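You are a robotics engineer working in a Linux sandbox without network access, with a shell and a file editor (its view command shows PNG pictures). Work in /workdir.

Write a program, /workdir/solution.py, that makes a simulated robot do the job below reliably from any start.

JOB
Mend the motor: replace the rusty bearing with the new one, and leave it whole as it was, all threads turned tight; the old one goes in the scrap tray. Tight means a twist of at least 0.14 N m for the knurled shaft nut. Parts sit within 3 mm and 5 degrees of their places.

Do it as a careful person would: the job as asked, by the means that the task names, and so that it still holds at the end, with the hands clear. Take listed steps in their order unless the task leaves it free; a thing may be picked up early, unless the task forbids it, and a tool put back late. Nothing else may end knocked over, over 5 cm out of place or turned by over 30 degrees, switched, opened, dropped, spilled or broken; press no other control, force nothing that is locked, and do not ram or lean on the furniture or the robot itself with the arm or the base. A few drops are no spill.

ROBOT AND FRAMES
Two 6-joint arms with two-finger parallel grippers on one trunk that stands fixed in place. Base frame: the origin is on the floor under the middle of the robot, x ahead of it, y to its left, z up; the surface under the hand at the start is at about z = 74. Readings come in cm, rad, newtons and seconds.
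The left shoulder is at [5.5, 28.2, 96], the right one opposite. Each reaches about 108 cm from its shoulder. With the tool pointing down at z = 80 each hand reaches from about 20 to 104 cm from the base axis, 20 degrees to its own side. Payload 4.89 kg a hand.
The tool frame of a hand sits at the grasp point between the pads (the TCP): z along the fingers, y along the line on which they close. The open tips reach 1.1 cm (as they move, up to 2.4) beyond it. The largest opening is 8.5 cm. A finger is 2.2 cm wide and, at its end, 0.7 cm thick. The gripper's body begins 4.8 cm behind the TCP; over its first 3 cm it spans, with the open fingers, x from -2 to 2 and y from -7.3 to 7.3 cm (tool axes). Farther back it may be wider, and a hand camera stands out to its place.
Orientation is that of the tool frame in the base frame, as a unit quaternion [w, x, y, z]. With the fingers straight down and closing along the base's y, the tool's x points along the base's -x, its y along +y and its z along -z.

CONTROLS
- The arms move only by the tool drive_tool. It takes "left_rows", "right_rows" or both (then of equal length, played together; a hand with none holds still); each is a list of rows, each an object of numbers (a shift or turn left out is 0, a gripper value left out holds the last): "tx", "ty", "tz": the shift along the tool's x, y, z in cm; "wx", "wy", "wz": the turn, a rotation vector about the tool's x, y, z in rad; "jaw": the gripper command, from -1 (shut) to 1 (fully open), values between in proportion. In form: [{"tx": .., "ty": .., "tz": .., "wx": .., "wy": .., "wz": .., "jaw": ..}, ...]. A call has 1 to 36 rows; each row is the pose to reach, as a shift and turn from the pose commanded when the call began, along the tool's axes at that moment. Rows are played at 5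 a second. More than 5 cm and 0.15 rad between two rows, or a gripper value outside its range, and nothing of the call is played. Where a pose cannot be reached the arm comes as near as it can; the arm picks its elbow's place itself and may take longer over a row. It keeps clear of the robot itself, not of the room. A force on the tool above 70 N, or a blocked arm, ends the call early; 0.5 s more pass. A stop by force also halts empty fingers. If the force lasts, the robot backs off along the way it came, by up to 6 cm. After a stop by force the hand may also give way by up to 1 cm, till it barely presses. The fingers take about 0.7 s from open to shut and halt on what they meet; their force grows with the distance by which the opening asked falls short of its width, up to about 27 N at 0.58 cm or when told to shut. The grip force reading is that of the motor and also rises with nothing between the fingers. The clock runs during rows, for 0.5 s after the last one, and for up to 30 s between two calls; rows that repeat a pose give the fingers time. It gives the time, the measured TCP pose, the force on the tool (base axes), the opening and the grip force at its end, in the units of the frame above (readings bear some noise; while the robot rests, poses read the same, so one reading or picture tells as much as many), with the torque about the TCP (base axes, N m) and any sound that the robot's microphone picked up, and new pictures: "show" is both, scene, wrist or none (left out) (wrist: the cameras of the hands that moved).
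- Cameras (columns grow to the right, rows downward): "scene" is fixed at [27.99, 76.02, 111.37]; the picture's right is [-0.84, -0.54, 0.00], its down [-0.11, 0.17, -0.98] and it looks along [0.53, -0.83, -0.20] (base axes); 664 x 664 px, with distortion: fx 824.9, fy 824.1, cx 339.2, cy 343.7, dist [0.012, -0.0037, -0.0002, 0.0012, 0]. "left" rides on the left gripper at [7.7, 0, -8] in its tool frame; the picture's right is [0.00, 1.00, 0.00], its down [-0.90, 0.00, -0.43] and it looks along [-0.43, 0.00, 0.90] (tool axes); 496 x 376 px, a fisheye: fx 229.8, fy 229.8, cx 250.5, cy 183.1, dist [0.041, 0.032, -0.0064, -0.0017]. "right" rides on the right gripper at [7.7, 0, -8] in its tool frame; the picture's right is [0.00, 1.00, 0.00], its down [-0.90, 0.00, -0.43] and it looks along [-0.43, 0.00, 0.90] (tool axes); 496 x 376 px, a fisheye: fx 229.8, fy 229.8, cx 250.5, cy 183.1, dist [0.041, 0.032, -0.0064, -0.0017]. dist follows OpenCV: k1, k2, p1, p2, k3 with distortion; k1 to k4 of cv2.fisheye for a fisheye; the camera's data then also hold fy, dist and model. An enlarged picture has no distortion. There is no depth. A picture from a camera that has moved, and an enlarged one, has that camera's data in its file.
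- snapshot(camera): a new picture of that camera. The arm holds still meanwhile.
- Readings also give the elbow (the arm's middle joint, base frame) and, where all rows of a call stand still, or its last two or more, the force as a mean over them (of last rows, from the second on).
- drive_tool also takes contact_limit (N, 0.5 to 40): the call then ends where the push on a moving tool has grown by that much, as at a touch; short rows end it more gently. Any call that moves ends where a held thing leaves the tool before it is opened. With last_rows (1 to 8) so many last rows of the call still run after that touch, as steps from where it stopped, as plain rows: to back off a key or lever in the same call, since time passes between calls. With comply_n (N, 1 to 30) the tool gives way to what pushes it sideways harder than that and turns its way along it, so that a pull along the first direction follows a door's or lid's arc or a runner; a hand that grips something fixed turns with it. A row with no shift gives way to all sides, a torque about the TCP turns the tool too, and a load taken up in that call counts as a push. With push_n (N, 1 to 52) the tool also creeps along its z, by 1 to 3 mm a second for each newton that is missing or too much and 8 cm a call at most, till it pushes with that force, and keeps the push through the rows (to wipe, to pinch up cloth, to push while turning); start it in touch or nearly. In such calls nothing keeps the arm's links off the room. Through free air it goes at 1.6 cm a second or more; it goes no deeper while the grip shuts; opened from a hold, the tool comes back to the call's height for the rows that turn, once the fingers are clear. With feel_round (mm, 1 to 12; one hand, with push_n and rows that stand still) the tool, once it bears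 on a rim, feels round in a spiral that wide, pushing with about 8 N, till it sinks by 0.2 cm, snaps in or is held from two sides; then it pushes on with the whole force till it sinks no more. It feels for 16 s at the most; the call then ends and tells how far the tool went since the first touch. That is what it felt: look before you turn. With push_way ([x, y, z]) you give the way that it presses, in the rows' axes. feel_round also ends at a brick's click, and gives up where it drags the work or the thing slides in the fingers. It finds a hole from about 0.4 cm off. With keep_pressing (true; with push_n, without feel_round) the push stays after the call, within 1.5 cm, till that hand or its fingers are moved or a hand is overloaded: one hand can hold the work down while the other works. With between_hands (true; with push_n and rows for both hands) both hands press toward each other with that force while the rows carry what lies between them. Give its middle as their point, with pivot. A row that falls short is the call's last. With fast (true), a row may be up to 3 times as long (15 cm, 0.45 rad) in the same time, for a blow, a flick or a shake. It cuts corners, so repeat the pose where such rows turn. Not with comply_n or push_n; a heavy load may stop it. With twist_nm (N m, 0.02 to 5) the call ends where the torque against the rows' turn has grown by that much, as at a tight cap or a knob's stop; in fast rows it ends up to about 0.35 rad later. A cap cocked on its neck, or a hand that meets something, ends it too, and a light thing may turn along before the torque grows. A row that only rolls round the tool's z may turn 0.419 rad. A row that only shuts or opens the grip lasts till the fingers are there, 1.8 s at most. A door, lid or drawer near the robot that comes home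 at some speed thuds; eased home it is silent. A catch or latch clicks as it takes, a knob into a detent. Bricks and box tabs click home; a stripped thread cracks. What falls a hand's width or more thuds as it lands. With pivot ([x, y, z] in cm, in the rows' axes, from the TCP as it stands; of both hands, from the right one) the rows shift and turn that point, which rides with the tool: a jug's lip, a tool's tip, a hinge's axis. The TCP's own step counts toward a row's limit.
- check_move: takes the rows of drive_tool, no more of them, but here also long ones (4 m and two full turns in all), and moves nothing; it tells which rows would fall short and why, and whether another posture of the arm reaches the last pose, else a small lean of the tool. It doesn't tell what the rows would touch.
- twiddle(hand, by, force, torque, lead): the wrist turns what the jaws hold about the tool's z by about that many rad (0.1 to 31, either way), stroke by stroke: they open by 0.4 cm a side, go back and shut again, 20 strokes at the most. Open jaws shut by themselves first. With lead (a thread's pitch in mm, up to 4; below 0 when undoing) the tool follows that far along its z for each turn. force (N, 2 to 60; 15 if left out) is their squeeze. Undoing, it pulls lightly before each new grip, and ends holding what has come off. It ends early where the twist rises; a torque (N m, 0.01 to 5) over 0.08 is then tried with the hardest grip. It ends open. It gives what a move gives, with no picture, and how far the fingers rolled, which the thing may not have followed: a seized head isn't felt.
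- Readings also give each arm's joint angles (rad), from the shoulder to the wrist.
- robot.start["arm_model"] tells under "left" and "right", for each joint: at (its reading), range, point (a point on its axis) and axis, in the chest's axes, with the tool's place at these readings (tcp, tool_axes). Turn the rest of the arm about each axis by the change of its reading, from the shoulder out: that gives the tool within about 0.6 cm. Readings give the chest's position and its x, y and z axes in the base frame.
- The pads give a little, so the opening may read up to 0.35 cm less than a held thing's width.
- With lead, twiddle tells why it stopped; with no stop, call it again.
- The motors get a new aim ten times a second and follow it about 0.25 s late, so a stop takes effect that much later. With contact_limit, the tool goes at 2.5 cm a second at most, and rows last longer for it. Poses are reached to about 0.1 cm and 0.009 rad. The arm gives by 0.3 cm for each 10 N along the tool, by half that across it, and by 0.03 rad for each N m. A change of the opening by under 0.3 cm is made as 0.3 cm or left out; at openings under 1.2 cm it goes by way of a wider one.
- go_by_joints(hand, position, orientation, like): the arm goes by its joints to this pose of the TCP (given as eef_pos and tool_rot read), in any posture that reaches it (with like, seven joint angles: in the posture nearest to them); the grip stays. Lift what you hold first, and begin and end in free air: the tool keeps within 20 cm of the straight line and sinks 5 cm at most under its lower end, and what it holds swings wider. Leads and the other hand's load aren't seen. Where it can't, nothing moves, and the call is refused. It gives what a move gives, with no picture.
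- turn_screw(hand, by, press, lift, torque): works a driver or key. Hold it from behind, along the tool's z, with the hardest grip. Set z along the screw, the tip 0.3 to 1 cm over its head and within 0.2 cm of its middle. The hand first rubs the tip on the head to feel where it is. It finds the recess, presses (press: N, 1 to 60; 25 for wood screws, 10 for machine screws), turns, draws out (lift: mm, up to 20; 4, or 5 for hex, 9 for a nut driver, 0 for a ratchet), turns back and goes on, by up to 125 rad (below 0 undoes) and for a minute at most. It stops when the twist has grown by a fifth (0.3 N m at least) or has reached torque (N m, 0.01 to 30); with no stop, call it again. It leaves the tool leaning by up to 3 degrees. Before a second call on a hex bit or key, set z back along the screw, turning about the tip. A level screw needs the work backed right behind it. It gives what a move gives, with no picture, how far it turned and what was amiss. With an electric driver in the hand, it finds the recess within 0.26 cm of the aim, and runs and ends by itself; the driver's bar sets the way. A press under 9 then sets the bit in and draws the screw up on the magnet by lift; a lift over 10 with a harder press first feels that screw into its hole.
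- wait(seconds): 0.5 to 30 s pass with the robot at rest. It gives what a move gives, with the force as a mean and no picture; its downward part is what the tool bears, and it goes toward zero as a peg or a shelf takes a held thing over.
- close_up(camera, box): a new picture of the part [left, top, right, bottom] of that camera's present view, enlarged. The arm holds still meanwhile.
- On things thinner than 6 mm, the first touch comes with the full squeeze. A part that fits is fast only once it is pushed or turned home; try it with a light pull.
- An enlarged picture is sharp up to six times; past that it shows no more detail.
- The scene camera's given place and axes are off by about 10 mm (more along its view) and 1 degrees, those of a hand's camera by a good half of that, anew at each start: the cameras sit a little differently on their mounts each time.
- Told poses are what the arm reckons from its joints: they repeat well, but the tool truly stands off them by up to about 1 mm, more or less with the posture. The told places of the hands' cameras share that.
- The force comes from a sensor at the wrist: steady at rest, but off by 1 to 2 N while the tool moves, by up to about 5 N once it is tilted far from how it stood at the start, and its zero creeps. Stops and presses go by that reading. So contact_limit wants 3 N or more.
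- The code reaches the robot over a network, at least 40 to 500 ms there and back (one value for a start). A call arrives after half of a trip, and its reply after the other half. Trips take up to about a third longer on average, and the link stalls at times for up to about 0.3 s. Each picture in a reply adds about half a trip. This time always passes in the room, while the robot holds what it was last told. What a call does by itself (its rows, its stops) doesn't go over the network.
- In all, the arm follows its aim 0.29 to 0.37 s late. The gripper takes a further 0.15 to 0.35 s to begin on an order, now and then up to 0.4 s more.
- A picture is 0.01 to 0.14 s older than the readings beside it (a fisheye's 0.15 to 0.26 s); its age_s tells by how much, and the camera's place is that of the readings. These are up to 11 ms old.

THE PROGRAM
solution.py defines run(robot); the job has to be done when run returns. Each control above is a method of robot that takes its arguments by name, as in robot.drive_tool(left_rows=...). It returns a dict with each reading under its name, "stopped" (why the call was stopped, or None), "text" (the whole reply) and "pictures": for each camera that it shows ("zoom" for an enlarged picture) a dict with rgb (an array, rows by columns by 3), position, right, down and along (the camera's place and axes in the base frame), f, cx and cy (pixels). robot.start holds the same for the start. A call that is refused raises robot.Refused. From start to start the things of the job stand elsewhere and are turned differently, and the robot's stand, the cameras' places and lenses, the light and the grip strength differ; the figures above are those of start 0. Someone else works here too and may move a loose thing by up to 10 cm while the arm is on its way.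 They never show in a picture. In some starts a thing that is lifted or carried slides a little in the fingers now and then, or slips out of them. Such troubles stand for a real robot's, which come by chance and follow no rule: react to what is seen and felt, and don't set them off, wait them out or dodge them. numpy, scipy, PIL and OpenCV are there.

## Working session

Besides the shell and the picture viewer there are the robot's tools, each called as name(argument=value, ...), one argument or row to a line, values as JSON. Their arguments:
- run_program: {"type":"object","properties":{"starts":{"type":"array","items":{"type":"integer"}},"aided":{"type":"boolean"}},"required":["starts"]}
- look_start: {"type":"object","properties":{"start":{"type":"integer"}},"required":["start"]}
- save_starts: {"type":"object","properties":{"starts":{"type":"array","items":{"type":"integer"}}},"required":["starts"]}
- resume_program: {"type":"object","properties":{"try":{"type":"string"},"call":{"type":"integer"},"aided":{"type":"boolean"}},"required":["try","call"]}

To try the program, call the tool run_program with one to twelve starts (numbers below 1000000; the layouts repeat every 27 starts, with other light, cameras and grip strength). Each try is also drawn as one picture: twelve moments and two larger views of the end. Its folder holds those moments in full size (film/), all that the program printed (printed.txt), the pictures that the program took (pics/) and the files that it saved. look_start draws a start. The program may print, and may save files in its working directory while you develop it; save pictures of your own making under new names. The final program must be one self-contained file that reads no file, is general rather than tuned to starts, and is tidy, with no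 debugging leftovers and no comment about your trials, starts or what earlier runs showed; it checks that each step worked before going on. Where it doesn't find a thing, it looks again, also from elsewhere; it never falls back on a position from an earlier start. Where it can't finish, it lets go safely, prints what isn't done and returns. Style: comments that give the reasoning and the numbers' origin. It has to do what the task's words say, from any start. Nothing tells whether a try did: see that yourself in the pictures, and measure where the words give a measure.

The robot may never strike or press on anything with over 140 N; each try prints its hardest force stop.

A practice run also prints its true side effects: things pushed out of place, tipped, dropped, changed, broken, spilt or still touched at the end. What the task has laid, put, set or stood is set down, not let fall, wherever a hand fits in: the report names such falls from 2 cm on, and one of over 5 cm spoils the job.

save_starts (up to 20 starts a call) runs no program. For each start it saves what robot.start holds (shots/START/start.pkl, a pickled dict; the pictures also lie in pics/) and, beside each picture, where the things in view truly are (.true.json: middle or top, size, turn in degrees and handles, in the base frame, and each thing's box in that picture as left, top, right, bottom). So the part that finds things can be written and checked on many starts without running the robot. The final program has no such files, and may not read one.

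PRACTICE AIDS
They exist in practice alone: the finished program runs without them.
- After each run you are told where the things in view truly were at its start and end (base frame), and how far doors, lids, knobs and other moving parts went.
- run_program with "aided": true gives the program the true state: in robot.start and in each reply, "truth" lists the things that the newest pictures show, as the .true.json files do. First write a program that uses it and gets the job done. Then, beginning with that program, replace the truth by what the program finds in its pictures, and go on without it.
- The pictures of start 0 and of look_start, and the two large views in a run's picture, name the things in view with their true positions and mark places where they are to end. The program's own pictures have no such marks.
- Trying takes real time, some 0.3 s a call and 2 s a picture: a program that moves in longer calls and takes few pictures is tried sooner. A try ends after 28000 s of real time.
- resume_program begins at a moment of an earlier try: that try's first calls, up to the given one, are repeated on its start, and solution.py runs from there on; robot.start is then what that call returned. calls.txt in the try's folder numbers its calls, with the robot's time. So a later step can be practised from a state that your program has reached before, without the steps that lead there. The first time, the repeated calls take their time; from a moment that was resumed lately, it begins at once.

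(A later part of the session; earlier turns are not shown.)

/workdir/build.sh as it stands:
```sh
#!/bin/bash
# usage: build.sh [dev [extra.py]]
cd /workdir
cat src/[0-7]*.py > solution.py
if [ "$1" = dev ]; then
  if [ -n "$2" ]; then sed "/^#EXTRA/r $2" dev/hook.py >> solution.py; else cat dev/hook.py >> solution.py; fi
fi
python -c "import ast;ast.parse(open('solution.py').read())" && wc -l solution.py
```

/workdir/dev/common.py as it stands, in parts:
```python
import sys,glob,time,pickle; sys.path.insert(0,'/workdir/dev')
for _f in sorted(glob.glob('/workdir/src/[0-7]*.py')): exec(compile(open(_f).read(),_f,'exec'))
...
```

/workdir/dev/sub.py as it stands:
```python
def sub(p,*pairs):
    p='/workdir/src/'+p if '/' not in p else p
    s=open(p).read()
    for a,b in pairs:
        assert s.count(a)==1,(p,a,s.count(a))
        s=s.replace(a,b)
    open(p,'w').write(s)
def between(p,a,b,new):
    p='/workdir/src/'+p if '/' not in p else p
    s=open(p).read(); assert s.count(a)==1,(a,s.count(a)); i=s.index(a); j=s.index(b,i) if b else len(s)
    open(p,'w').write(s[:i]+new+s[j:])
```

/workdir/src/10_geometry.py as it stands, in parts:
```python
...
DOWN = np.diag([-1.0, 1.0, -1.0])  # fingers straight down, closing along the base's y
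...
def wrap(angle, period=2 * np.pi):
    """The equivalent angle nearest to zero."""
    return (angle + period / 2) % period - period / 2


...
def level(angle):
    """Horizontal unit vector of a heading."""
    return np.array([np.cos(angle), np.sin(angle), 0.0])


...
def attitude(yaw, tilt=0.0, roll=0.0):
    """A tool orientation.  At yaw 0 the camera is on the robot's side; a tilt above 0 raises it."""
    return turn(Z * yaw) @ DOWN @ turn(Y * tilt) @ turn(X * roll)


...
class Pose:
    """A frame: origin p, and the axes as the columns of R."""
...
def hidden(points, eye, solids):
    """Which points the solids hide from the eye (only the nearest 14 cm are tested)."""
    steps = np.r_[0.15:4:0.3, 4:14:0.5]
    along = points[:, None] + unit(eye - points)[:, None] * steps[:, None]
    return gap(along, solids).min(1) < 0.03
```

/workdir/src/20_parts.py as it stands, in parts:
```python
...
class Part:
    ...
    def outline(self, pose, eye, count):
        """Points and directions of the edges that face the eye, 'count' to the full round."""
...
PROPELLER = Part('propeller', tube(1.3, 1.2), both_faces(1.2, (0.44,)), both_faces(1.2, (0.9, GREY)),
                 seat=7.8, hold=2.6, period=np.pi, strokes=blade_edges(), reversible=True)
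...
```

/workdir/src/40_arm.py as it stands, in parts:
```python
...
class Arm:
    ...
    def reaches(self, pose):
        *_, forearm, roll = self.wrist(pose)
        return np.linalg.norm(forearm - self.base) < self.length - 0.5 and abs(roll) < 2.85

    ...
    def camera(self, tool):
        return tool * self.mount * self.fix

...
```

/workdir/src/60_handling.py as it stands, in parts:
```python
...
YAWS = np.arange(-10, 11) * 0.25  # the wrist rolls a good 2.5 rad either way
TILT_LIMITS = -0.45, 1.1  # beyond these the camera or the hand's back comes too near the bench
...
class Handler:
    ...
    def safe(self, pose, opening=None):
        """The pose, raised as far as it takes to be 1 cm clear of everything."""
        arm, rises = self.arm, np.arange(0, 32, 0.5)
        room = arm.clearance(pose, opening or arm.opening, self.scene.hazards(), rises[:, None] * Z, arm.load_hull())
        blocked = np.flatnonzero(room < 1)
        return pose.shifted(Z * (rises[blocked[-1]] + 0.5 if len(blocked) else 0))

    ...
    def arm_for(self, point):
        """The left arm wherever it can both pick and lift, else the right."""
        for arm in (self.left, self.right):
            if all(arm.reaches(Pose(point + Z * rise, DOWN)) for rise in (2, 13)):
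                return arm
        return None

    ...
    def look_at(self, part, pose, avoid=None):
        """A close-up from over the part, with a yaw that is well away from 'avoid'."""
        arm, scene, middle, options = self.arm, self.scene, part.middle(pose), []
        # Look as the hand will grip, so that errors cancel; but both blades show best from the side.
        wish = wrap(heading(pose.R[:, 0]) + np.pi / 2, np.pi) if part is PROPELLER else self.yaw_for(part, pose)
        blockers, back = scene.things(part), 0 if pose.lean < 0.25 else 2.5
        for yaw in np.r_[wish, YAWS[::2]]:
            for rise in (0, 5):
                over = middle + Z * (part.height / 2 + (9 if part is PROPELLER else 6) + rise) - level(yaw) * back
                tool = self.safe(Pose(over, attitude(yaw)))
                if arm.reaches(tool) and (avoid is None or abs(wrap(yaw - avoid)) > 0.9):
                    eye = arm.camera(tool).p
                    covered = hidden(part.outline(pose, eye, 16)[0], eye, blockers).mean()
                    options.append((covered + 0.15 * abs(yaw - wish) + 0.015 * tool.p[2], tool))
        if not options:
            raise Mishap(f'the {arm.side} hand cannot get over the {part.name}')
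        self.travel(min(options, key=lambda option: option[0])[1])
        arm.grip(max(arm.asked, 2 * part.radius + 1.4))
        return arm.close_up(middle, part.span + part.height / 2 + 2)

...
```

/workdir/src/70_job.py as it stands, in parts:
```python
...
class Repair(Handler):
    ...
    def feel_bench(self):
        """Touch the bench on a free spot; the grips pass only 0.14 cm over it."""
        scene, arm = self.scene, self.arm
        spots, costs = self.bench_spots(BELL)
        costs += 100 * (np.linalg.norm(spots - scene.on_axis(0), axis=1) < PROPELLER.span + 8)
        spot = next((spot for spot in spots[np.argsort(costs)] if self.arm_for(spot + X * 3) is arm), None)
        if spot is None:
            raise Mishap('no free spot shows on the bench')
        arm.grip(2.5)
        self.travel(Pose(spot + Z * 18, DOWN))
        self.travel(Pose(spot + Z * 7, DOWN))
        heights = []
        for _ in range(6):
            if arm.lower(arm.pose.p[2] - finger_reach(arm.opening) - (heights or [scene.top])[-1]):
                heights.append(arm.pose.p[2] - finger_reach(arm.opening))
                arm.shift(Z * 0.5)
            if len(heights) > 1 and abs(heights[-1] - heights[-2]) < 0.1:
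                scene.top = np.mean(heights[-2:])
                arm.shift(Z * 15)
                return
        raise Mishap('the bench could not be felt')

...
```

```bash
cd /workdir; cat > /tmp/e5.py <<'E'
import sys; sys.path.insert(0,'/workdir/dev')
from sub import *
sub('60_handling.py',
("""        \"\"\"The left arm wherever it can both pick and lift, else the right.\"\"\"
        for arm in (self.left, self.right):
            if all(arm.reaches(Pose(point + Z * rise, DOWN)) for rise in (2, 13)):
""","""        \"\"\"The left arm wherever it can both pick and lift, else the right; a slanted hand reaches farther.\"\"\"
        for tilt, arm in product((0, TILT_LIMITS[0]), (self.left, self.right)):
            if all(arm.reaches(Pose(point + Z * rise, attitude(0, tilt))) for rise in (2, 13)):
"""),
("""        for yaw in np.r_[wish, YAWS[::2]]:
            for rise in (0, 5):
                over = middle + Z * (part.height / 2 + (9 if part is PROPELLER else 6) + rise) - level(yaw) * back
                tool = self.safe(Pose(over, attitude(yaw)))
                if arm.reaches(tool) and (avoid is None or abs(wrap(yaw - avoid)) > 0.9):
                    eye = arm.camera(tool).p
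                    covered = hidden(part.outline(pose, eye, 16)[0], eye, blockers).mean()
                    options.append((covered + 0.15 * abs(yaw - wish) + 0.015 * tool.p[2], tool))
""","""        for yaw, (rise, tilt) in product(np.r_[wish, YAWS[::2]], ((0, 0), (5, 0), (0, TILT_LIMITS[0]))):
            R, distance = attitude(yaw, tilt), part.height / 2 + (9 if part is PROPELLER else 6) + rise
            tool = self.safe(Pose(middle - R[:, 2] * distance - level(yaw) * back, R))
            if arm.reaches(tool) and (avoid is None or abs(wrap(yaw - avoid)) > 0.9):
                eye = arm.camera(tool).p
                covered = hidden(part.outline(pose, eye, 16)[0], eye, blockers).mean()
                options.append((covered + 0.15 * abs(yaw - wish) + 0.015 * tool.p[2] + 2 * abs(tilt), tool))
"""))
sub('70_job.py',
("""        spot = next((spot for spot in spots[np.argsort(costs)] if self.arm_for(spot + X * 3) is arm), None)
""","""        spot = next((spot for spot in spots[np.argsort(costs)] if arm.reaches(Pose(spot + [3, 0, 18], DOWN))), None)
"""))
E
python /tmp/e5.py; (timeout 500 python dev/t_tight.py nut,cap,bell 1 > /tmp/d1.txt &  timeout 500 python dev/t_tight.py new,prop 2 > /tmp/d2.txt; wait); cat /tmp/d1.txt /tmp/d2.txt
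```

```text
nut 1 [-14.9 -27.5   1.5] tray [-7.3 -5. ] lean 90 1.2 left
nut 1 [ -7.  -15.1   1.1] tray [4.  4.4] lean 180 4.3 left
nut [58  2]
cap 1 [ -4.4 -23.5   1.6] tray [ 4.  -4.4] lean 0 7.3 right
cap 1 [-15.4 -17.7   1.6] tray [-4.8  4.4] lean 0 7.2 left
cap 1 [-14.6 -17.    1.6] tray [-3.8  4.9] lean 180 7.4 left
cap 2 [ 6.5 -6.   1.1] tray [19.5  9.2] lean 90 1.4 left
cap 1 [ -6.6 -15.1   1.6] tray [4.3 4.3] lean 0 7.9 left
cap 1 [-17.3 -24.2   1.1] tray [-8.5 -1.2] lean 90 0.9 left
cap [54  5  1]
bell 1 [-13.6 -18.7   2.2] tray [-3.4  2.9] lean 180 8.7 left
bell [59  1]
new 2 [ 6.3 -0.5  1.4] tray [21.  14.5] lean 90 2.4 left
new 1 [-11.3 -25.6   0.9] tray [-3.3 -4.3] lean 180 2.9 left
new 1 [  6.1 -19.5   0.5] tray [15.2 -3.7] lean 180 3.1 left
new 1 [5.9 5.  1.4] tray [22.3 19.9] lean 90 1.7 left
new 1 [-14.6 -20.2   1.8] tray [-4.8  1.8] lean 90 2.7 left
new 1 [-14.1 -17.1   0.9] tray [-3.4  4.6] lean 180 3.0 left
new 1 [6.1 8.  0.5] tray [23.3 22.6] lean 180 2.6 left
new 1 [-12.6 -25.    0.9] tray [-4.3 -3.4] lean 180 3.3 left
new [52  7  1]
prop [60]
```

```bash
cd /workdir; ./build.sh dev
```

```text
1829 solution.py
```

run_program(
  starts=[144,145,146,147,148,149,150,151,152,153,154,155],
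  aided=true,
)

```text
start 144: the program ran to its end; ended at 634 s after 313 calls; force stops 0; side effects: none; picture: runs/021_start144/film.png
truly, at the start (base frame, cm): new bearing middle [77.5, 6.6, 74.5], turned 63.0 degrees; motor bell middle [90.5, 17.5, 80.0], turned -90.0 degrees; long propeller middle [90.5, 17.5, 82.4], turned -90.0 degrees; knurled shaft nut middle [90.5, 17.5, 83.7], turned -90.0 degrees; spinner cap middle [90.5, 17.5, 85.6], turned -90.0 degrees; mend scrap top [90.5, -12.5, 74.4], turned -90.0 degrees; round cell middle [74.5, -36.5, 78.1], turned 90.0 degrees; round cell middle [74.5, -41.5, 78.1], turned 90.0 degrees; round cell middle [79.5, -36.5, 78.1], turned 90.0 degrees
truly, at the end (base frame, cm): new bearing middle [90.5, 17.5, 80.7], turned 68.0 degrees; motor bell middle [90.6, 17.5, 80.0], turned -90.0 degrees; long propeller middle [90.4, 17.5, 82.4], turned -90.0 degrees; knurled shaft nut middle [90.5, 17.5, 83.7], turned -113.0 degrees; spinner cap middle [90.5, 17.5, 85.6], turned -90.0 degrees; rusty bearing middle [90.3, -13.0, 74.9], turned -105.0 degrees; mend scrap top [90.5, -12.5, 74.4], turned -90.0 degrees; round cell middle [74.5, -41.5, 78.1], turned 90.0 degrees; round cell middle [74.5, -46.5, 78.1], turned 90.0 degrees; round cell middle [74.5, -36.5, 78.1], turned 90.0 degrees; round cell middle [74.5, -51.5, 78.1], turned 90.0 degrees; round cell middle [79.5, -41.5, 78.1], turned 90.0 degrees; round cell middle [79.5, -46.5, 78.1], turned 90.0 degrees; round cell middle [79.5, -36.5, 78.1], turned 90.0 degrees; cell holder middle [77.0, -44.0, 75.1], turned -90.0 degrees; round cell middle [79.5, -51.5, 78.1], turned 90.0 degrees
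calls 313 clock 633.6 real 884

start 145: the program ran to its end; ended at 658 s after 328 calls; force stops 0; side effects: none; picture: runs/021_start145/film.png
truly, at the start (base frame, cm): new bearing middle [76.5, 3.2, 74.5], turned -2.0 degrees; motor bell middle [80.5, 12.5, 80.0], turned -90.0 degrees; long propeller middle [80.5, 12.5, 82.4], turned -90.0 degrees; knurled shaft nut middle [80.5, 12.5, 83.7], turned -90.0 degrees; spinner cap middle [80.5, 12.5, 85.6], turned -90.0 degrees; mend scrap top [80.5, -17.5, 74.4], turned -90.0 degrees; round cell middle [64.5, -41.5, 78.1], turned 90.0 degrees; round cell middle [69.5, -41.5, 78.1], turned 90.0 degrees; round cell middle [64.5, -46.5, 78.1], turned 90.0 degrees; scrap tray middle [80.5, -17.5, 75.4], turned -90.0 degrees; round cell middle [69.5, -46.5, 78.1], turned 90.0 degrees; round cell middle [64.5, -51.5, 78.1], turned 90.0 degrees
truly, at the end (base frame, cm): motor bell middle [80.5, 12.5, 80.0], turned -91.0 degrees; long propeller middle [80.5, 12.5, 82.4], turned -90.0 degrees; knurled shaft nut middle [80.5, 12.5, 83.7], turned -172.0 degrees; spinner cap middle [80.5, 12.5, 85.6], turned -90.0 degrees; rusty bearing middle [81.0, -17.5, 74.9], turned -90.0 degrees; mend scrap top [80.5, -17.5, 74.4], turned -90.0 degrees; round cell middle [64.5, -41.5, 78.1], turned 90.0 degrees; round cell middle [64.5, -46.5, 78.1], turned 90.0 degrees; round cell middle [64.5, -51.5, 78.1], turned 90.0 degrees; round cell middle [69.5, -41.5, 78.1], turned 90.0 degrees; round cell middle [69.5, -46.5, 78.1], turned 90.0 degrees; round cell middle [64.5, -56.5, 78.1], turned 90.0 degrees; round cell middle [69.5, -51.5, 78.1], turned 90.0 degrees; cell holder middle [67.0, -49.0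, 75.1], turned -90.0 degrees; round cell middle [69.5, -56.5, 78.1], turned 90.0 degrees; link frame middle [80.5, -49.0, 74.8], turned -90.0 degrees
Trying again: the fingers did not close on the shaft nut.
calls 328 clock 658.3 real 876

start 146: the program ran to its end; ended at 677 s after 311 calls; force stops 0; side effects: none; picture: runs/021_start146/film.png
truly, at the start (base frame, cm): new bearing middle [68.0, -12.3, 74.5], turned -164.0 degrees; motor bell middle [80.5, 7.5, 80.0], turned -90.0 degrees; long propeller middle [80.5, 7.5, 82.4], turned -90.0 degrees; knurled shaft nut middle [80.5, 7.5, 83.7], turned -90.0 degrees; spinner cap middle [80.5, 7.5, 85.6], turned -90.0 degrees; mend scrap top [80.5, -22.5, 74.4], turned -90.0 degrees; round cell middle [64.5, -46.5, 78.1], turned 90.0 degrees; round cell middle [69.5, -46.5, 78.1], turned 90.0 degrees; scrap tray middle [80.5, -22.5, 75.4], turned -90.0 degrees; round cell middle [64.5, -51.5, 78.1], turned 90.0 degrees; round cell middle [69.5, -51.5, 78.1], turned 90.0 degrees; round cell middle [64.5, -56.5, 78.1], turned 90.0 degrees; cell holder middle [67.0, -54.0, 75.1], turned -90.0 degrees; round cell middle [69.5, -56.5, 78.1], turned 90.0 degrees
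truly, at the end (base frame, cm): new bearing middle [80.5, 7.5, 80.7], turned -158.0 degrees; motor bell middle [80.5, 7.5, 80.0], turned -90.0 degrees; long propeller middle [80.5, 7.5, 82.4], turned -90.0 degrees; knurled shaft nut middle [80.5, 7.5, 83.7], turned -111.0 degrees; spinner cap middle [80.5, 7.5, 85.6], turned -90.0 degrees; rusty bearing middle [80.2, -21.9, 74.9], turned -118.0 degrees; mend scrap top [80.5, -22.5, 74.4], turned -90.0 degrees; round cell middle [64.5, -46.5, 78.1], turned 90.0 degrees; round cell middle [64.5, -51.5, 78.1], turned 90.0 degrees; round cell middle [69.5, -46.5, 78.1], turned 90.0 degrees; round cell middle [64.5, -56.5, 78.1], turned 90.0 degrees; round cell middle [69.5, -51.5, 78.1], turned 90.0 degrees; round cell middle [69.5, -56.5, 78.1], turned 90.0 degrees; round cell middle [64.5, -61.5, 78.1], turned 90.0 degrees; cell holder middle [67.0, -54.0, 75.1], turned -90.0 degrees; round cell middle [69.5, -61.5, 78.1], turned 90.0 degrees
calls 311 clock 676.9 real 868

start 147: the program ran to its end; ended at 772 s after 352 calls; force stops 0; side effects: none; picture: runs/021_start147/film.png
truly, at the start (base frame, cm): new bearing middle [80.2, 19.9, 74.5], turned 141.0 degrees; motor bell middle [85.5, 7.5, 80.0], turned -90.0 degrees; long propeller middle [85.5, 7.5, 82.4], turned -90.0 degrees; knurled shaft nut middle [85.5, 7.5, 83.7], turned -90.0 degrees; spinner cap middle [85.5, 7.5, 85.6], turned -90.0 degrees; mend scrap top [85.5, -22.5, 74.4], turned -90.0 degrees
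truly, at the end (base frame, cm): new bearing middle [85.5, 7.5, 80.7], turned 146.0 degrees; motor bell middle [85.5, 7.5, 80.0], turned -90.0 degrees; long propeller middle [85.5, 7.4, 82.4], turned -90.0 degrees; knurled shaft nut middle [85.5, 7.5, 83.7], turned -115.0 degrees; spinner cap middle [85.5, 7.5, 85.6], turned -110.0 degrees; rusty bearing middle [85.0, -21.1, 74.9], turned 115.0 degrees; mend scrap top [85.5, -22.5, 74.4], turned -90.0 degrees; round cell middle [69.5, -46.5, 78.1], turned 90.0 degrees; round cell middle [69.5, -51.5, 78.1], turned 90.0 degrees; round cell middle [69.5, -56.5, 78.1], turned 90.0 degrees; round cell middle [74.5, -46.5, 78.1], turned 90.0 degrees; round cell middle [74.5, -51.5, 78.1], turned 90.0 degrees; round cell middle [69.5, -61.5, 78.1], turned 90.0 degrees; cell holder middle [72.0, -54.0, 75.1], turned -90.0 degrees; round cell middle [74.5, -56.5, 78.1], turned 90.0 degrees; red tape gun middle [64.9, 67.2, 76.9], turned 5.0 degrees
Trying again: the rusty bearing slipped out of the fingers.
Trying again: the new bearing slipped out of the fingers.
calls 352 clock 772.2 real 963

start 148: the program ran to its end; ended at 751 s after 359 calls; force stops 0; side effects: none; picture: runs/021_start148/film.png
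truly, at the start (base frame, cm): new bearing middle [78.6, -22.7, 74.5], turned 118.0 degrees; motor bell middle [85.5, 7.5, 80.0], turned -90.0 degrees; long propeller middle [85.5, 7.5, 82.4], turned -90.0 degrees; knurled shaft nut middle [85.5, 7.5, 83.7], turned -90.0 degrees; spinner cap middle [85.5, 7.5, 85.6], turned -90.0 degrees; mend scrap top [87.2, -7.5, 74.4], turned -178.0 degrees
truly, at the end (base frame, cm): new bearing middle [85.5, 7.5, 80.7], turned 112.0 degrees; motor bell middle [85.5, 7.5, 80.0], turned -90.0 degrees; long propeller middle [85.5, 7.5, 82.4], turned -90.0 degrees; knurled shaft nut middle [85.5, 7.5, 83.7], turned -114.0 degrees; spinner cap middle [85.5, 7.5, 85.6], turned -89.0 degrees; rusty bearing middle [87.0, -7.6, 74.9], turned -90.0 degrees; mend scrap top [87.2, -7.5, 74.4], turned -178.0 degrees; round cell middle [69.5, -46.5, 78.1], turned 90.0 degrees; round cell middle [69.5, -56.5, 78.1], turned 90.0 degrees; round cell middle [74.5, -46.5, 78.1], turned 90.0 degrees; round cell middle [74.5, -51.5, 78.1], turned 90.0 degrees; round cell middle [69.5, -61.5, 78.1], turned 90.0 degrees; cell holder middle [72.0, -54.0, 75.1], turned -90.0 degrees; round cell middle [74.5, -61.5, 78.1], turned 90.0 degrees; red tape gun middle [64.9, 67.2, 76.9], turned 5.0 degrees
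calls 359 clock 751.0 real 997

start 149: the program ran to its end; ended at 617 s after 319 calls; force stops 0; side effects: none; picture: runs/021_start149/film.png
truly, at the start (base frame, cm): new bearing middle [67.5, -4.1, 74.5], turned 143.0 degrees; motor bell middle [80.5, 17.5, 80.0], turned -90.0 degrees; long propeller middle [80.5, 17.5, 82.4], turned -90.0 degrees; knurled shaft nut middle [80.5, 17.5, 83.7], turned -90.0 degrees; spinner cap middle [80.5, 17.5, 85.6], turned -90.0 degrees; mend scrap top [70.8, 7.9, 74.4], turned -162.0 degrees; round cell middle [64.5, -36.5, 78.1], turned 90.0 degrees; round cell middle [69.5, -36.5, 78.1], turned 90.0 degrees; scrap tray middle [70.8, 7.9, 75.4], turned -162.0 degrees; round cell middle [64.5, -41.5, 78.1], turned 90.0 degrees; round cell middle [69.5, -41.5, 78.1], turned 90.0 degrees; round cell middle [64.5, -46.5, 78.1], turned 90.0 degrees
truly, at the end (base frame, cm): new bearing middle [80.5, 17.5, 80.7], turned -172.0 degrees; motor bell middle [80.5, 17.5, 80.0], turned -90.0 degrees; long propeller middle [80.4, 17.5, 82.4], turned -90.0 degrees; knurled shaft nut middle [80.5, 17.5, 83.7], turned -114.0 degrees; spinner cap middle [80.5, 17.5, 85.6], turned -90.0 degrees; rusty bearing middle [71.0, 8.0, 74.9], turned -90.0 degrees; mend scrap top [70.8, 7.9, 74.4], turned -162.0 degrees; round cell middle [64.5, -41.5, 78.1], turned 90.0 degrees; round cell middle [64.5, -46.5, 78.1], turned 90.0 degrees; round cell middle [64.5, -36.5, 78.1], turned 90.0 degrees; round cell middle [64.5, -51.5, 78.1], turned 90.0 degrees; round cell middle [69.5, -41.5, 78.1], turned 90.0 degrees; round cell middle [69.5, -46.5, 78.1], turned 90.0 degrees; round cell middle [69.5, -36.5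, 78.1], turned 90.0 degrees; cell holder middle [67.0, -44.0, 75.1], turned -90.0 degrees; round cell middle [69.5, -51.5, 78.1], turned 90.0 degrees
calls 319 clock 617.1 real 843

start 150: the program ran to its end; ended at 738 s after 317 calls; force stops 0; side effects: none; picture: runs/021_start150/film.png
truly, at the start (base frame, cm): new bearing middle [85.5, 6.9, 74.5], turned -27.0 degrees; motor bell middle [90.5, 17.5, 80.0], turned -90.0 degrees; long propeller middle [90.5, 17.5, 82.4], turned -90.0 degrees; knurled shaft nut middle [90.5, 17.5, 83.7], turned -90.0 degrees; spinner cap middle [90.5, 17.5, 85.6], turned -90.0 degrees; mend scrap top [90.5, -12.5, 74.4], turned -90.0 degrees; round cell middle [74.5, -36.5, 78.1], turned 90.0 degrees; round cell middle [79.5, -36.5, 78.1], turned 90.0 degrees; round cell middle [74.5, -41.5, 78.1], turned 90.0 degrees; round cell middle [79.5, -41.5, 78.1], turned 90.0 degrees; round cell middle [74.5, -46.5, 78.1], turned 90.0 degrees; round cell middle [79.5, -46.5, 78.1], turned 90.0 degrees; cell holder middle [77.0, -44.0, 75.1], turned -90.0 degrees; round cell middle [74.5, -51.5, 78.1], turned 90.0 degrees; scrap tray middle [90.5, -12.5, 75.4], turned -90.0 degrees; round cell middle [79.5, -51.5, 78.1], turned 90.0 degrees
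truly, at the end (base frame, cm): new bearing middle [90.5, 17.5, 80.7], turned -22.0 degrees; motor bell middle [90.5, 17.5, 80.0], turned -90.0 degrees; long propeller middle [90.5, 17.5, 82.4], turned -90.0 degrees; knurled shaft nut middle [90.5, 17.5, 83.7], turned -110.0 degrees; spinner cap middle [90.5, 17.5, 85.6], turned -90.0 degrees; rusty bearing middle [90.6, -12.8, 74.9], turned -119.0 degrees; mend scrap top [90.5, -12.5, 74.4], turned -90.0 degrees; round cell middle [74.5, -41.5, 78.1], turned 90.0 degrees; round cell middle [74.5, -46.5, 78.1], turned 90.0 degrees; round cell middle [74.5, -36.5, 78.1], turned 90.0 degrees; round cell middle [74.5, -51.5, 78.1], turned 90.0 degrees; round cell middle [79.5, -41.5, 78.1], turned 90.0 degrees; round cell middle [79.5, -46.5, 78.1], turned 90.0 degrees; round cell middle [79.5, -36.5, 78.1], turned 90.0 degrees; cell holder middle [77.0, -44.0, 75.1], turned -90.0 degrees; round cell middle [79.5, -51.5, 78.1], turned 90.0 degrees
calls 317 clock 737.5 real 923

start 151: the program ran to its end; ended at 724 s after 322 calls; force stops 0; side effects: none; picture: runs/021_start151/film.png
truly, at the start (base frame, cm): new bearing middle [81.0, 8.3, 74.5], turned 82.0 degrees; motor bell middle [85.5, 22.5, 80.0], turned -90.0 degrees; long propeller middle [85.5, 22.5, 82.4], turned -90.0 degrees; knurled shaft nut middle [85.5, 22.5, 83.7], turned -90.0 degrees; spinner cap middle [85.5, 22.5, 85.6], turned -90.0 degrees; mend scrap top [85.5, -7.5, 74.4], turned -90.0 degrees; round cell middle [69.5, -31.5, 78.1], turned 90.0 degrees; round cell middle [74.5, -31.5, 78.1], turned 90.0 degrees; round cell middle [69.5, -36.5, 78.1], turned 90.0 degrees; round cell middle [74.5, -36.5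, 78.1], turned 90.0 degrees; round cell middle [69.5, -41.5, 78.1], turned 90.0 degrees; round cell middle [74.5, -41.5, 78.1], turned 90.0 degrees; cell holder middle [72.0, -39.0, 75.1], turned -90.0 degrees; scrap tray middle [85.5, -7.5, 75.4], turned -90.0 degrees; round cell middle [69.5, -46.5, 78.1], turned 90.0 degrees; round cell middle [74.5, -46.5, 78.1], turned 90.0 degrees
truly, at the end (base frame, cm): new bearing middle [85.5, 22.5, 80.7], turned 68.0 degrees; motor bell middle [85.5, 22.5, 80.0], turned -90.0 degrees; long propeller middle [85.5, 22.5, 82.4], turned -90.0 degrees; knurled shaft nut middle [85.5, 22.5, 83.7], turned -113.0 degrees; spinner cap middle [85.5, 22.5, 85.6], turned -89.0 degrees; rusty bearing middle [84.9, -8.0, 74.9], turned -90.0 degrees; mend scrap top [85.5, -7.5, 74.4], turned -90.0 degrees; round cell middle [69.5, -41.5, 78.1], turned 90.0 degrees; round cell middle [69.5, -46.5, 78.1], turned 90.0 degrees; round cell middle [69.5, -36.5, 78.1], turned 90.0 degrees; round cell middle [69.5, -31.5, 78.1], turned 90.0 degrees; round cell middle [74.5, -41.5, 78.1], turned 90.0 degrees; round cell middle [74.5, -46.5, 78.1], turned 90.0 degrees; round cell middle [74.5, -36.5, 78.1], turned 90.0 degrees; cell holder middle [72.0, -39.0, 75.1], turned -90.0 degrees; round cell middle [74.5, -31.5, 78.1], turned 90.0 degrees
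calls 322 clock 723.5 real 919

start 152: the program ran to its end; ended at 655 s after 319 calls; force stops 0; side effects: none; picture: runs/021_start152/film.png
truly, at the start (base frame, cm): new bearing middle [65.7, -4.6, 74.5], turned 113.0 degrees; motor bell middle [80.5, 7.5, 80.0], turned -90.0 degrees; long propeller middle [80.5, 7.5, 82.4], turned -90.0 degrees; knurled shaft nut middle [80.5, 7.5, 83.7], turned -90.0 degrees; spinner cap middle [80.5, 7.5, 85.6], turned -90.0 degrees; mend scrap top [80.5, -22.5, 74.4], turned -90.0 degrees; round cell middle [64.5, -46.5, 78.1], turned 90.0 degrees; round cell middle [69.5, -46.5, 78.1], turned 90.0 degrees; round cell middle [64.5, -51.5, 78.1], turned 90.0 degrees; round cell middle [69.5, -51.5, 78.1], turned 90.0 degrees; scrap tray middle [80.5, -22.5, 75.4], turned -90.0 degrees; round cell middle [64.5, -56.5, 78.1], turned 90.0 degrees; cell holder middle [67.0, -54.0, 75.1], turned -90.0 degrees; round cell middle [69.5, -56.5, 78.1], turned 90.0 degrees; round cell middle [64.5, -61.5, 78.1], turned 90.0 degrees; round cell middle [69.5, -61.5, 78.1], turned 90.0 degrees
truly, at the end (base frame, cm): new bearing middle [80.5, 7.5, 80.7], turned 113.0 degrees; motor bell middle [80.6, 7.5, 80.0], turned -90.0 degrees; long propeller middle [80.5, 7.5, 82.4], turned -90.0 degrees; knurled shaft nut middle [80.5, 7.5, 83.7], turned -114.0 degrees; spinner cap middle [80.5, 7.5, 85.6], turned -90.0 degrees; rusty bearing middle [79.9, -22.5, 74.9], turned -133.0 degrees; mend scrap top [80.5, -22.5, 74.4], turned -90.0 degrees; round cell middle [64.5, -46.5, 78.1], turned 90.0 degrees; round cell middle [64.5, -51.5, 78.1], turned 90.0 degrees; round cell middle [69.5, -46.5,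 78.1], turned 90.0 degrees; round cell middle [64.5, -56.5, 78.1], turned 90.0 degrees; round cell middle [69.5, -51.5, 78.1], turned 90.0 degrees; round cell middle [69.5, -56.5, 78.1], turned 90.0 degrees; round cell middle [64.5, -61.5, 78.1], turned 90.0 degrees; cell holder middle [67.0, -54.0, 75.1], turned -90.0 degrees; round cell middle [69.5, -61.5, 78.1], turned 90.0 degrees
calls 319 clock 654.8 real 883

start 153: the program ran to its end; ended at 619 s after 323 calls; force stops 0; side effects: none; picture: runs/021_start153/film.png
truly, at the start (base frame, cm): new bearing middle [79.2, 12.5, 74.5], turned -96.0 degrees; motor bell middle [85.5, 22.5, 80.0], turned -90.0 degrees; long propeller middle [85.5, 22.5, 82.4], turned -90.0 degrees; knurled shaft nut middle [85.5, 22.5, 83.7], turned -90.0 degrees; spinner cap middle [85.5, 22.5, 85.6], turned -90.0 degrees; mend scrap top [81.9, -1.4, 74.4], turned 105.0 degrees; round cell middle [69.5, -31.5, 78.1], turned 90.0 degrees; round cell middle [74.5, -31.5, 78.1], turned 90.0 degrees; round cell middle [69.5, -36.5, 78.1], turned 90.0 degrees; round cell middle [74.5, -36.5, 78.1], turned 90.0 degrees; round cell middle [69.5, -41.5, 78.1], turned 90.0 degrees; cell holder middle [72.0, -39.0, 75.1], turned -90.0 degrees; round cell middle [74.5, -41.5, 78.1], turned 90.0 degrees; round cell middle [69.5, -46.5, 78.1], turned 90.0 degrees; scrap tray middle [81.9, -1.4, 75.4], turned 105.0 degrees; round cell middle [74.5, -46.5, 78.1], turned 90.0 degrees
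truly, at the end (base frame, cm): new bearing middle [85.5, 22.5, 80.7], turned -96.0 degrees; motor bell middle [85.5, 22.5, 80.0], turned -91.0 degrees; long propeller middle [85.5, 22.5, 82.4], turned -90.0 degrees; knurled shaft nut middle [85.5, 22.5, 83.7], turned -114.0 degrees; spinner cap middle [85.5, 22.5, 85.6], turned -90.0 degrees; rusty bearing middle [81.9, -1.5, 74.9], turned -90.0 degrees; mend scrap top [81.9, -1.4, 74.4], turned 105.0 degrees; round cell middle [69.5, -41.5, 78.1], turned 90.0 degrees; round cell middle [69.5, -46.5, 78.1], turned 90.0 degrees; round cell middle [69.5, -36.5, 78.1], turned 90.0 degrees; round cell middle [69.5, -31.5, 78.1], turned 90.0 degrees; round cell middle [74.5, -41.5, 78.1], turned 90.0 degrees; round cell middle [74.5, -46.5, 78.1], turned 90.0 degrees; round cell middle [74.5, -36.5, 78.1], turned 90.0 degrees; cell holder middle [72.0, -39.0, 75.1], turned -90.0 degrees; round cell middle [74.5, -31.5, 78.1], turned 90.0 degrees
calls 323 clock 618.9 real 874

start 154: the program ran to its end; ended at 673 s after 341 calls; force stops 0; side effects: none; picture: runs/021_start154/film.png
truly, at the start (base frame, cm): new bearing middle [77.3, -12.8, 74.5], turned -14.0 degrees; motor bell middle [80.5, 2.5, 80.0], turned -90.0 degrees; long propeller middle [80.5, 2.5, 82.4], turned -90.0 degrees; knurled shaft nut middle [80.5, 2.5, 83.7], turned -90.0 degrees; spinner cap middle [80.5, 2.5, 85.6], turned -90.0 degrees; mend scrap top [80.5, -27.5, 74.4], turned -90.0 degrees; scrap tray middle [80.5, -27.5, 75.4], turned -90.0 degrees; round cell middle [64.5, -51.5, 78.1], turned 90.0 degrees; round cell middle [69.5, -51.5, 78.1], turned 90.0 degrees; round cell middle [64.5, -56.5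, 78.1], turned 90.0 degrees; round cell middle [69.5, -56.5, 78.1], turned 90.0 degrees; round cell middle [64.5, -61.5, 78.1], turned 90.0 degrees; cell holder middle [67.0, -59.0, 75.1], turned -90.0 degrees
truly, at the end (base frame, cm): motor bell middle [80.5, 2.5, 80.0], turned -91.0 degrees; long propeller middle [80.4, 2.5, 82.4], turned -91.0 degrees; knurled shaft nut middle [80.5, 2.5, 83.7], turned -114.0 degrees; spinner cap middle [80.5, 2.5, 85.6], turned -135.0 degrees; rusty bearing middle [80.1, -27.1, 74.9], turned -124.0 degrees; mend scrap top [80.5, -27.5, 74.4], turned -90.0 degrees; round cell middle [64.5, -51.5, 78.1], turned 90.0 degrees; round cell middle [64.5, -56.5, 78.1], turned 90.0 degrees; round cell middle [69.5, -51.5, 78.1], turned 90.0 degrees; round cell middle [69.5, -56.5, 78.1], turned 90.0 degrees; round cell middle [64.5, -61.5, 78.1], turned 90.0 degrees; red tape gun middle [59.9, 62.2, 76.9], turned 5.0 degrees; cell holder middle [67.0, -59.0, 75.1], turned -90.0 degrees; round cell middle [64.5, -66.5, 78.1], turned 90.0 degrees; round cell middle [69.5, -66.5, 78.1], turned 90.0 degrees; scrap tray middle [80.5, -27.5, 75.4], turned -90.0 degrees
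Trying again: the fingers did not close on the spinner cap.
calls 341 clock 673.2 real 953

start 155: the program ran to its end; ended at 787 s after 365 calls; force stops 0; side effects: none; picture: runs/021_start155/film.png
truly, at the start (base frame, cm): new bearing middle [81.1, -23.8, 74.5], turned -72.0 degrees; motor bell middle [85.5, 2.5, 80.0], turned -90.0 degrees; long propeller middle [85.5, 2.5, 82.4], turned -90.0 degrees; knurled shaft nut middle [85.5, 2.5, 83.7], turned -90.0 degrees; spinner cap middle [85.5, 2.5, 85.6], turned -90.0 degrees; mend scrap top [81.5, -9.7, 74.4], turned -106.0 degrees; round cell middle [69.5, -51.5, 78.1], turned 90.0 degrees; round cell middle [74.5, -51.5, 78.1], turned 90.0 degrees
truly, at the end (base frame, cm): motor bell middle [85.6, 2.5, 80.0], turned -90.0 degrees; long propeller middle [85.5, 2.5, 82.4], turned -91.0 degrees; knurled shaft nut middle [85.5, 2.5, 83.7], turned -114.0 degrees; spinner cap middle [85.5, 2.5, 85.6], turned -83.0 degrees; rusty bearing middle [82.1, -9.9, 74.9], turned -90.0 degrees; mend scrap top [81.5, -9.7, 74.4], turned -106.0 degrees; round cell middle [69.5, -56.5, 78.1], turned 90.0 degrees; round cell middle [69.5, -61.5, 78.1], turned 90.0 degrees; red tape gun middle [64.9, 62.2, 76.9], turned 5.0 degrees; cell holder middle [72.0, -59.0, 75.1], turned -90.0 degrees; round cell middle [74.5, -61.5, 78.1], turned 90.0 degrees; round cell middle [69.5, -66.5, 78.1], turned 90.0 degrees; round cell middle [74.5, -66.5, 78.1], turned 90.0 degrees
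Trying again: the fingers did not close on the spinner cap.
calls 365 clock 787.1 real 1056
```

```bash
cd /workdir; python dev/summ.py 021 020 | cut -c1-230 | grep -v "FORCED\|no room\|Looking"; grep -B14 -A12 "did not close" runs/021_start145/log.txt | cut -c1-200; grep "screw_down/roll" runs/021_start145/log.txt | cut -c1-170
```

```text
020_start132 cali: q0.86 e[0.07 0.15 0.04] insp: q0.07 e[0.14 0.18 0.14] chec: q0.72 e[0.16 0.36 0.54] cpu4.5 f4 tw[0.48] ['73.95'] snap
     # inspect 1.9s new bearing None true [85.7, -2.9, 74.5] tilt 0
     # inspect 2.8s motor bell None true [79.0, 30.5, 75.8] tilt 0
     # inspect 4.5s propeller None true [70.0, 15.5, 74.6] tilt 0
020_start142 cali: q0.90 e[0.01 0.03 0.  ] insp: q0.14 e[0.08 0.07 0.08] chec: q0.75 e[0.15 0.09 0.13] cpu4.6 f7 tw[0.37] ['73.94'] snap
     # inspect 1.3s new bearing None true [67.0, 14.4, 74.5] tilt 0
     # inspect 2.7s motor bell None true [65.1, 1.4, 75.8] tilt 0
     # inspect 4.6s propeller None true [74.1, 25.5, 74.6] tilt 0
020_start143 cali: q0.83 e[0.08 0.09 0.04] insp: q0.10 e[0.11 0.14 0.09] chec: q0.68 e[0.11 0.13 0.12] cpu8.2 f5 tw[0.39] ['73.99'] snap
     >>>> Trying again: the motor bell slipped out of the fingers.
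     # inspect 1.7s new bearing None true [83.0, 2.9, 74.5] tilt 0
     # inspect 8.2s propeller None true [71.7, 6.6, 74.6] tilt 0
     # inspect 1.4s shaft nut None true [75.9, 23.0, 74.7] tilt 0
021_start144 cali: q0.90 e[0.08 0.03 0.07] insp: q0.69 e[0.18 0.07 0.12] chec: q0.74 e[0.14 0.11 0.11] cpu1.6 f6 tw[0.33] ['74.01'] snap
021_start145 cali: q0.90 e[0.03 0.02 0.  ] insp: q0.07 e[0.1  0.08 0.08] chec: q0.71 e[0.05 0.07 0.12] cpu4.9 f5 tw[0.42] ['73.94'] snap
     >>>> Trying again: the fingers did not close on the shaft nut.
     # inspect 2.6s shaft nut None true [79.6, 1.8, 74.7] tilt 0
021_start146 cali: q0.86 e[0.02 0.01 0.04] insp: q0.61 e[0.08 0.07 0.08] chec: q0.73 e[0.09 0.08 0.08] cpu1.7 f5 tw[0.28] ['73.99'] snap
021_start147 cali: q0.85 e[0.05 0.04 0.02] insp: q0.68 e[0.08 0.13 0.07] chec: q0.71 e[0.1  0.13 0.12] cpu5.2 f7 tw[0.43] ['73.97'] snap
     156 [344] l scrap/set_down/travel  n20  p[85.1  -1.8  85.76] a[-0.24 -0.15  0.  ] f[ 1. -0.  0.] t0.04 w1.72 g0.2 stopped in row 9 (left hand): the held thing left the to
     >>>> Trying again: the rusty bearing slipped out of the fingers.
     >>>> Trying again: the new bearing slipped out of the fingers.
021_start148 cali: q0.85 e[0.07 0.09 0.08] insp: q0.58 e[0.15 0.09 0.14] chec: q0.71 e[0.2  0.09 0.08] cpu4.8 f14 tw[0.52] ['74.03'] snap
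021_start149 cali: q0.90 e[0.02 0.03 0.  ] insp: q0.64 e[0.07 0.06 0.12] chec: q0.74 e[0.06 0.1  0.13] cpu1.7 f4 tw[0.41] ['73.95'] snap
021_start150 cali: q0.90 e[0.04 0.01 0.08] insp: q0.71 e[0.12 0.08 0.08] chec: q0.74 e[0.14 0.07 0.06] cpu5.1 f10 tw[0.28] ['74.02'] snap
021_start151 cali: q0.90 e[0.   0.03 0.11] insp: q0.68 e[0.07 0.07 0.26] chec: q0.73 e[0.08 0.05 0.26] cpu5.0 f20 tw[0.26] ['73.84'] snap
     # inspect 0.7s rusty bearing mid [85.49 22.47 80.44] lean 0 yaw 0.0 ERR [-0.01 -0.03 -0.26] ttilt 0 tyaw -90.0
     # check_load 0.1s True held [-0.02 -0.05  2.7 ] mid [85.56 22.47 89.44] lean 0 yaw 0.0 ERR [-0.04 -0.03 -0.26] ttilt 1 tyaw -90.0
021_start152 cali: q0.90 e[0.1  0.04 0.13] insp: q0.69 e[0.15 0.06 0.17] chec: q0.74 e[0.21 0.07 0.15] cpu5.1 f4 tw[0.39] ['74.08'] snap
021_start153 cali: q0.90 e[0.02 0.04 0.01] insp: q0.70 e[0.06 0.08 0.13] chec: q0.73 e[0.1  0.11 0.15] cpu1.7 f4 tw[0.45] ['73.93'] snap
021_start154 cali: q0.90 e[0.03 0.04 0.  ] insp: q0.03 e[0.08 0.11 0.18] chec: q0.72 e[0.05 0.09 0.1 ] cpu5.2 f4 tw[0.31] ['73.95'] snap
     >>>> Trying again: the fingers did not close on the spinner cap.
     # inspect 1.6s spinner cap None true [69.7, 19.9, 75.1] tilt 0
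021_start155 cali: q0.86 e[0.06 0.06 0.07] insp: q0.01 e[0.11 0.09 0.16] chec: q0.74 e[0.07 0.08 0.13] cpu5.1 f17 tw[0.47] ['73.93'] snap
     >>>> Trying again: the fingers did not close on the spinner cap.
     # inspect 1.6s spinner cap None true [75.4, 17.8, 75.1] tilt 0
209 l inspect/look_at/close_up close_up 
      fit propeller n53 q0.77 [80.46 12.52 82.34] lean 0
   # inspect 1.3s propeller mid [80.46 12.52 82.34] lean 0 yaw -90.1 ERR [-0.04  0.02 -0.06] ttilt 0 tyaw -90.0
>>>> Done: put on the propeller
210 [429] l inspect/look_at/travel  n8  p[84.85  2.01 85.85] a[ 0.5 -0.  -0. ] f[0. 1. 0.] t-0.01 w4.07 g0.0 
211 [430] l inspect/look_at/grip  n1  p[84.85  2.02 85.86] a[ 0.5 -0.  -0. ] f[0. 1. 0.] t-0.01 w4.35 g0.1 
212 l inspect/look_at/close_up close_up 
      fit shaft nut n2 q0.81 [84.86  2.03 74.63] lean 0
   # inspect 0.7s shaft nut mid [84.86  2.02 74.65] lean 0 yaw 112.6 ERR [-0.04  0.02 -0.05] ttilt 0 tyaw -112.0
   # plan_grasp 0.0s [84.86  2.02 76.75] [-0.  0.  0.] (np.float64(3.0), np.float64(4.4))
213 [433] l take/pick/travel  n7  p[84.85  2.01 81.24] a[ 0. -0. -0.] f[-0. -1.  0.] t0.0 w4.35 g0.0 
214 [436] l put_on/take/pick  n3 {'contact_limit': 5} p[84.88  2.01 76.74] a[-0.  0.  0.] f[ 0. -1.  1.] t0.01 w4.35 g0.1 
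215 [437] l pick/close_on/grip  n1  p[84.88  2.   76.74] a[-0.  0.  0.] f[ 0. -1.  1.] t0.01 w1.88 g0.1 
216 [439] l close_on/release/grip  n1  p[84.88  2.   76.74] a[-0.  0.  0.] f[ 0. -1.  1.] t0.01 w3.08 g0.1 
>>>> Trying again: the fingers did not close on the shaft nut.
217 [442] l inspect/look_at/travel  n9  p[84.78  2.02 83.86] a[ 0.5 -0.   0. ] f[-0.  0. -0.] t-0.01 w3.08 g0.1 
218 [443] l inspect/look_at/grip  n1  p[84.78  2.02 83.86] a[ 0.5 -0.   0. ] f[-0. -0.  0.] t-0.02 w4.35 g0.1 
219 l inspect/look_at/close_up close_up 
      fit shaft nut n2 q0.01 [84.41  4.01 74.79] lean 0
      fit shaft nut n118 q0.07 [84.34  3.82 75.5 ] lean 54
      fit shaft nut n118 q0.05 [83.47  0.97 82.94] lean 131
   # inspect 2.6s shaft nut None true [79.6, 1.8, 74.7] tilt 0
>>>> Looking for the shaft nut.
220 [448] l search/overview/travel  n8  p[81.88  2.06 92.99] a[ 0.  0. -0.] f[ 0. -0.  0.] t-0.01 w4.35 g0.1 
221 [450] l search/overview/grip  n1  p[81.89  2.08 92.98] a[ 0.  0. -0.] f[0. 0. 0.] t-0.01 w8.53 g0.2 
222 l search/overview/snapshot snapshot 
   # learn 0.2s tray (array([ 80.5, -17.5,   0. ]), -5) true [([80.5, -17.5, 75.4], -90.0)]
246 [499] l put_on/screw_down/roll  n11 {'twist_nm': 0.1} p[80.5  12.44 86.43] a[-1.97 -0.    0.  ] f[-1. -3.  1.] t0.03 w2.93 g37.5 
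251 [508] l put_on/screw_down/roll  n11 {'twist_nm': 0.1} p[80.53 12.55 86.38] a[-1.96  0.   -0.  ] f[5. 1. 1.] t0.02 w2.76 g39.7 
256 [519] l put_on/screw_down/roll  n11 {'twist_nm': 0.1} p[80.5  12.45 86.36] a[-1.96 -0.   -0.  ] f[ 3. -3.  2.] t0.02 w2.76 g32.6 
261 [531] l put_on/screw_down/roll  n11 {'twist_nm': 0.1} p[80.5  12.43 86.27] a[-1.97 -0.   -0.  ] f[-0. -2.  1.] t0.01 w2.76 g40.3 
266 [542] l put_on/screw_down/roll  n11 {'twist_nm': 0.1} p[80.52 12.51 86.15] a[-1.97  0.    0.  ] f[ 5. -1.  1.] t0.03 w2.76 g32.7 
271 [552] l put_on/screw_down/roll  n11 {'twist_nm': 0.1} p[80.51 12.47 86.1 ] a[-1.97 -0.   -0.  ] f[ 4. -1.  2.] t0.02 w2.76 g32.6 
276 [563] l put_on/screw_down/roll  n11 {'twist_nm': 0.1} p[80.53 12.51 86.  ] a[-1.96 -0.   -0.  ] f[ 0. -0.  0.] t0.02 w2.76 g40.3 
281 [574] l put_on/screw_down/roll  n11 {'twist_nm': 0.1} p[80.48 12.46 85.91] a[-1.97 -0.    0.  ] f[ 3. -2.  1.] t0.02 w2.76 g33.0 
286 [588] l put_on/screw_down/roll  n34 {'twist_nm': 0.1} p[80.52 12.45 85.84] a[-1.97 -0.   -0.  ] f[ 2. -3.  1.] t0.02 w2.76 g32.4 
291 [600] l put_on/screw_down/roll  n34 {'twist_nm': 0.1} p[80.53 12.49 85.72] a[ 0.08 -0.   -0.  ] f[ 0. -1. -0.] t-0.13 w2.76 g40.6 stopped in row 19 (left hand): the t
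292 [601] l put_on/screw_down/roll  n1  p[80.53 12.49 85.72] a[ 0.02 -0.   -0.  ] f[-1. -0.  0.] t0.17 w2.76 g40.5 
293 [602] l put_on/screw_down/roll  n1  p[80.53 12.49 85.72] a[ 0. -0. -0.] f[-0. -0.  0.] t0.16 w2.76 g39.9 
294 [603] l put_on/screw_down/roll  n1  p[80.53 12.49 85.72] a[-0.02  0.   -0.  ] f[-0.  0.  0.] t0.18 w2.76 g40.5 
295 [604] l put_on/screw_down/roll  n1  p[80.53 12.49 85.72] a[-0.04  0.   -0.  ] f[-0.  0.  0.] t0.19 w2.76 g40.7 
296 [605] l put_on/screw_down/roll  n1  p[80.53 12.48 85.72] a[-0.06  0.   -0.  ] f[0. 0. 1.] t0.19 w2.76 g40.2 
297 [606] l put_on/screw_down/roll  n1  p[80.53 12.48 85.72] a[-0.08  0.   -0.  ] f[-0.  0.  0.] t0.21 w2.76 g39.7 
298 [607] l put_on/screw_down/roll  n1  p[80.53 12.48 85.72] a[-0.11  0.   -0.  ] f[-0.  1.  0.] t0.23 w2.76 g40.3 
299 [608] l put_on/screw_down/roll  n1  p[80.53 12.48 85.72] a[-0.13  0.   -0.  ] f[-0.  0.  0.] t0.24 w2.76 g39.8 
300 [609] l put_on/screw_down/roll  n1  p[80.53 12.48 85.72] a[-0.15  0.   -0.  ] f[-0. -0.  1.] t0.25 w2.76 g39.6 
301 [610] l put_on/screw_down/roll  n1  p[80.53 12.48 85.72] a[-0.18  0.   -0.  ] f[0. 0. 0.] t0.25 w2.76 g40.1 
302 [611] l put_on/screw_down/roll  n1  p[80.53 12.48 85.72] a[-0.2  0.  -0. ] f[-0.  0.  0.] t0.26 w2.76 g40.4 
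303 [612] l put_on/screw_down/roll  n1  p[80.53 12.48 85.72] a[-0.21  0.   -0.  ] f[-1.  0.  0.] t0.25 w2.76 g39.8 
304 [613] l put_on/screw_down/roll  n1  p[80.53 12.48 85.72] a[-0.24  0.   -0.  ] f[-1.  0.  0.] t0.25 w2.76 g40.2 
305 [614] l put_on/screw_down/roll  n1  p[80.54 12.48 85.72] a[-0.25  0.   -0.  ] f[ 0. -0. -0.] t0.42 w2.76 g40.4 
```

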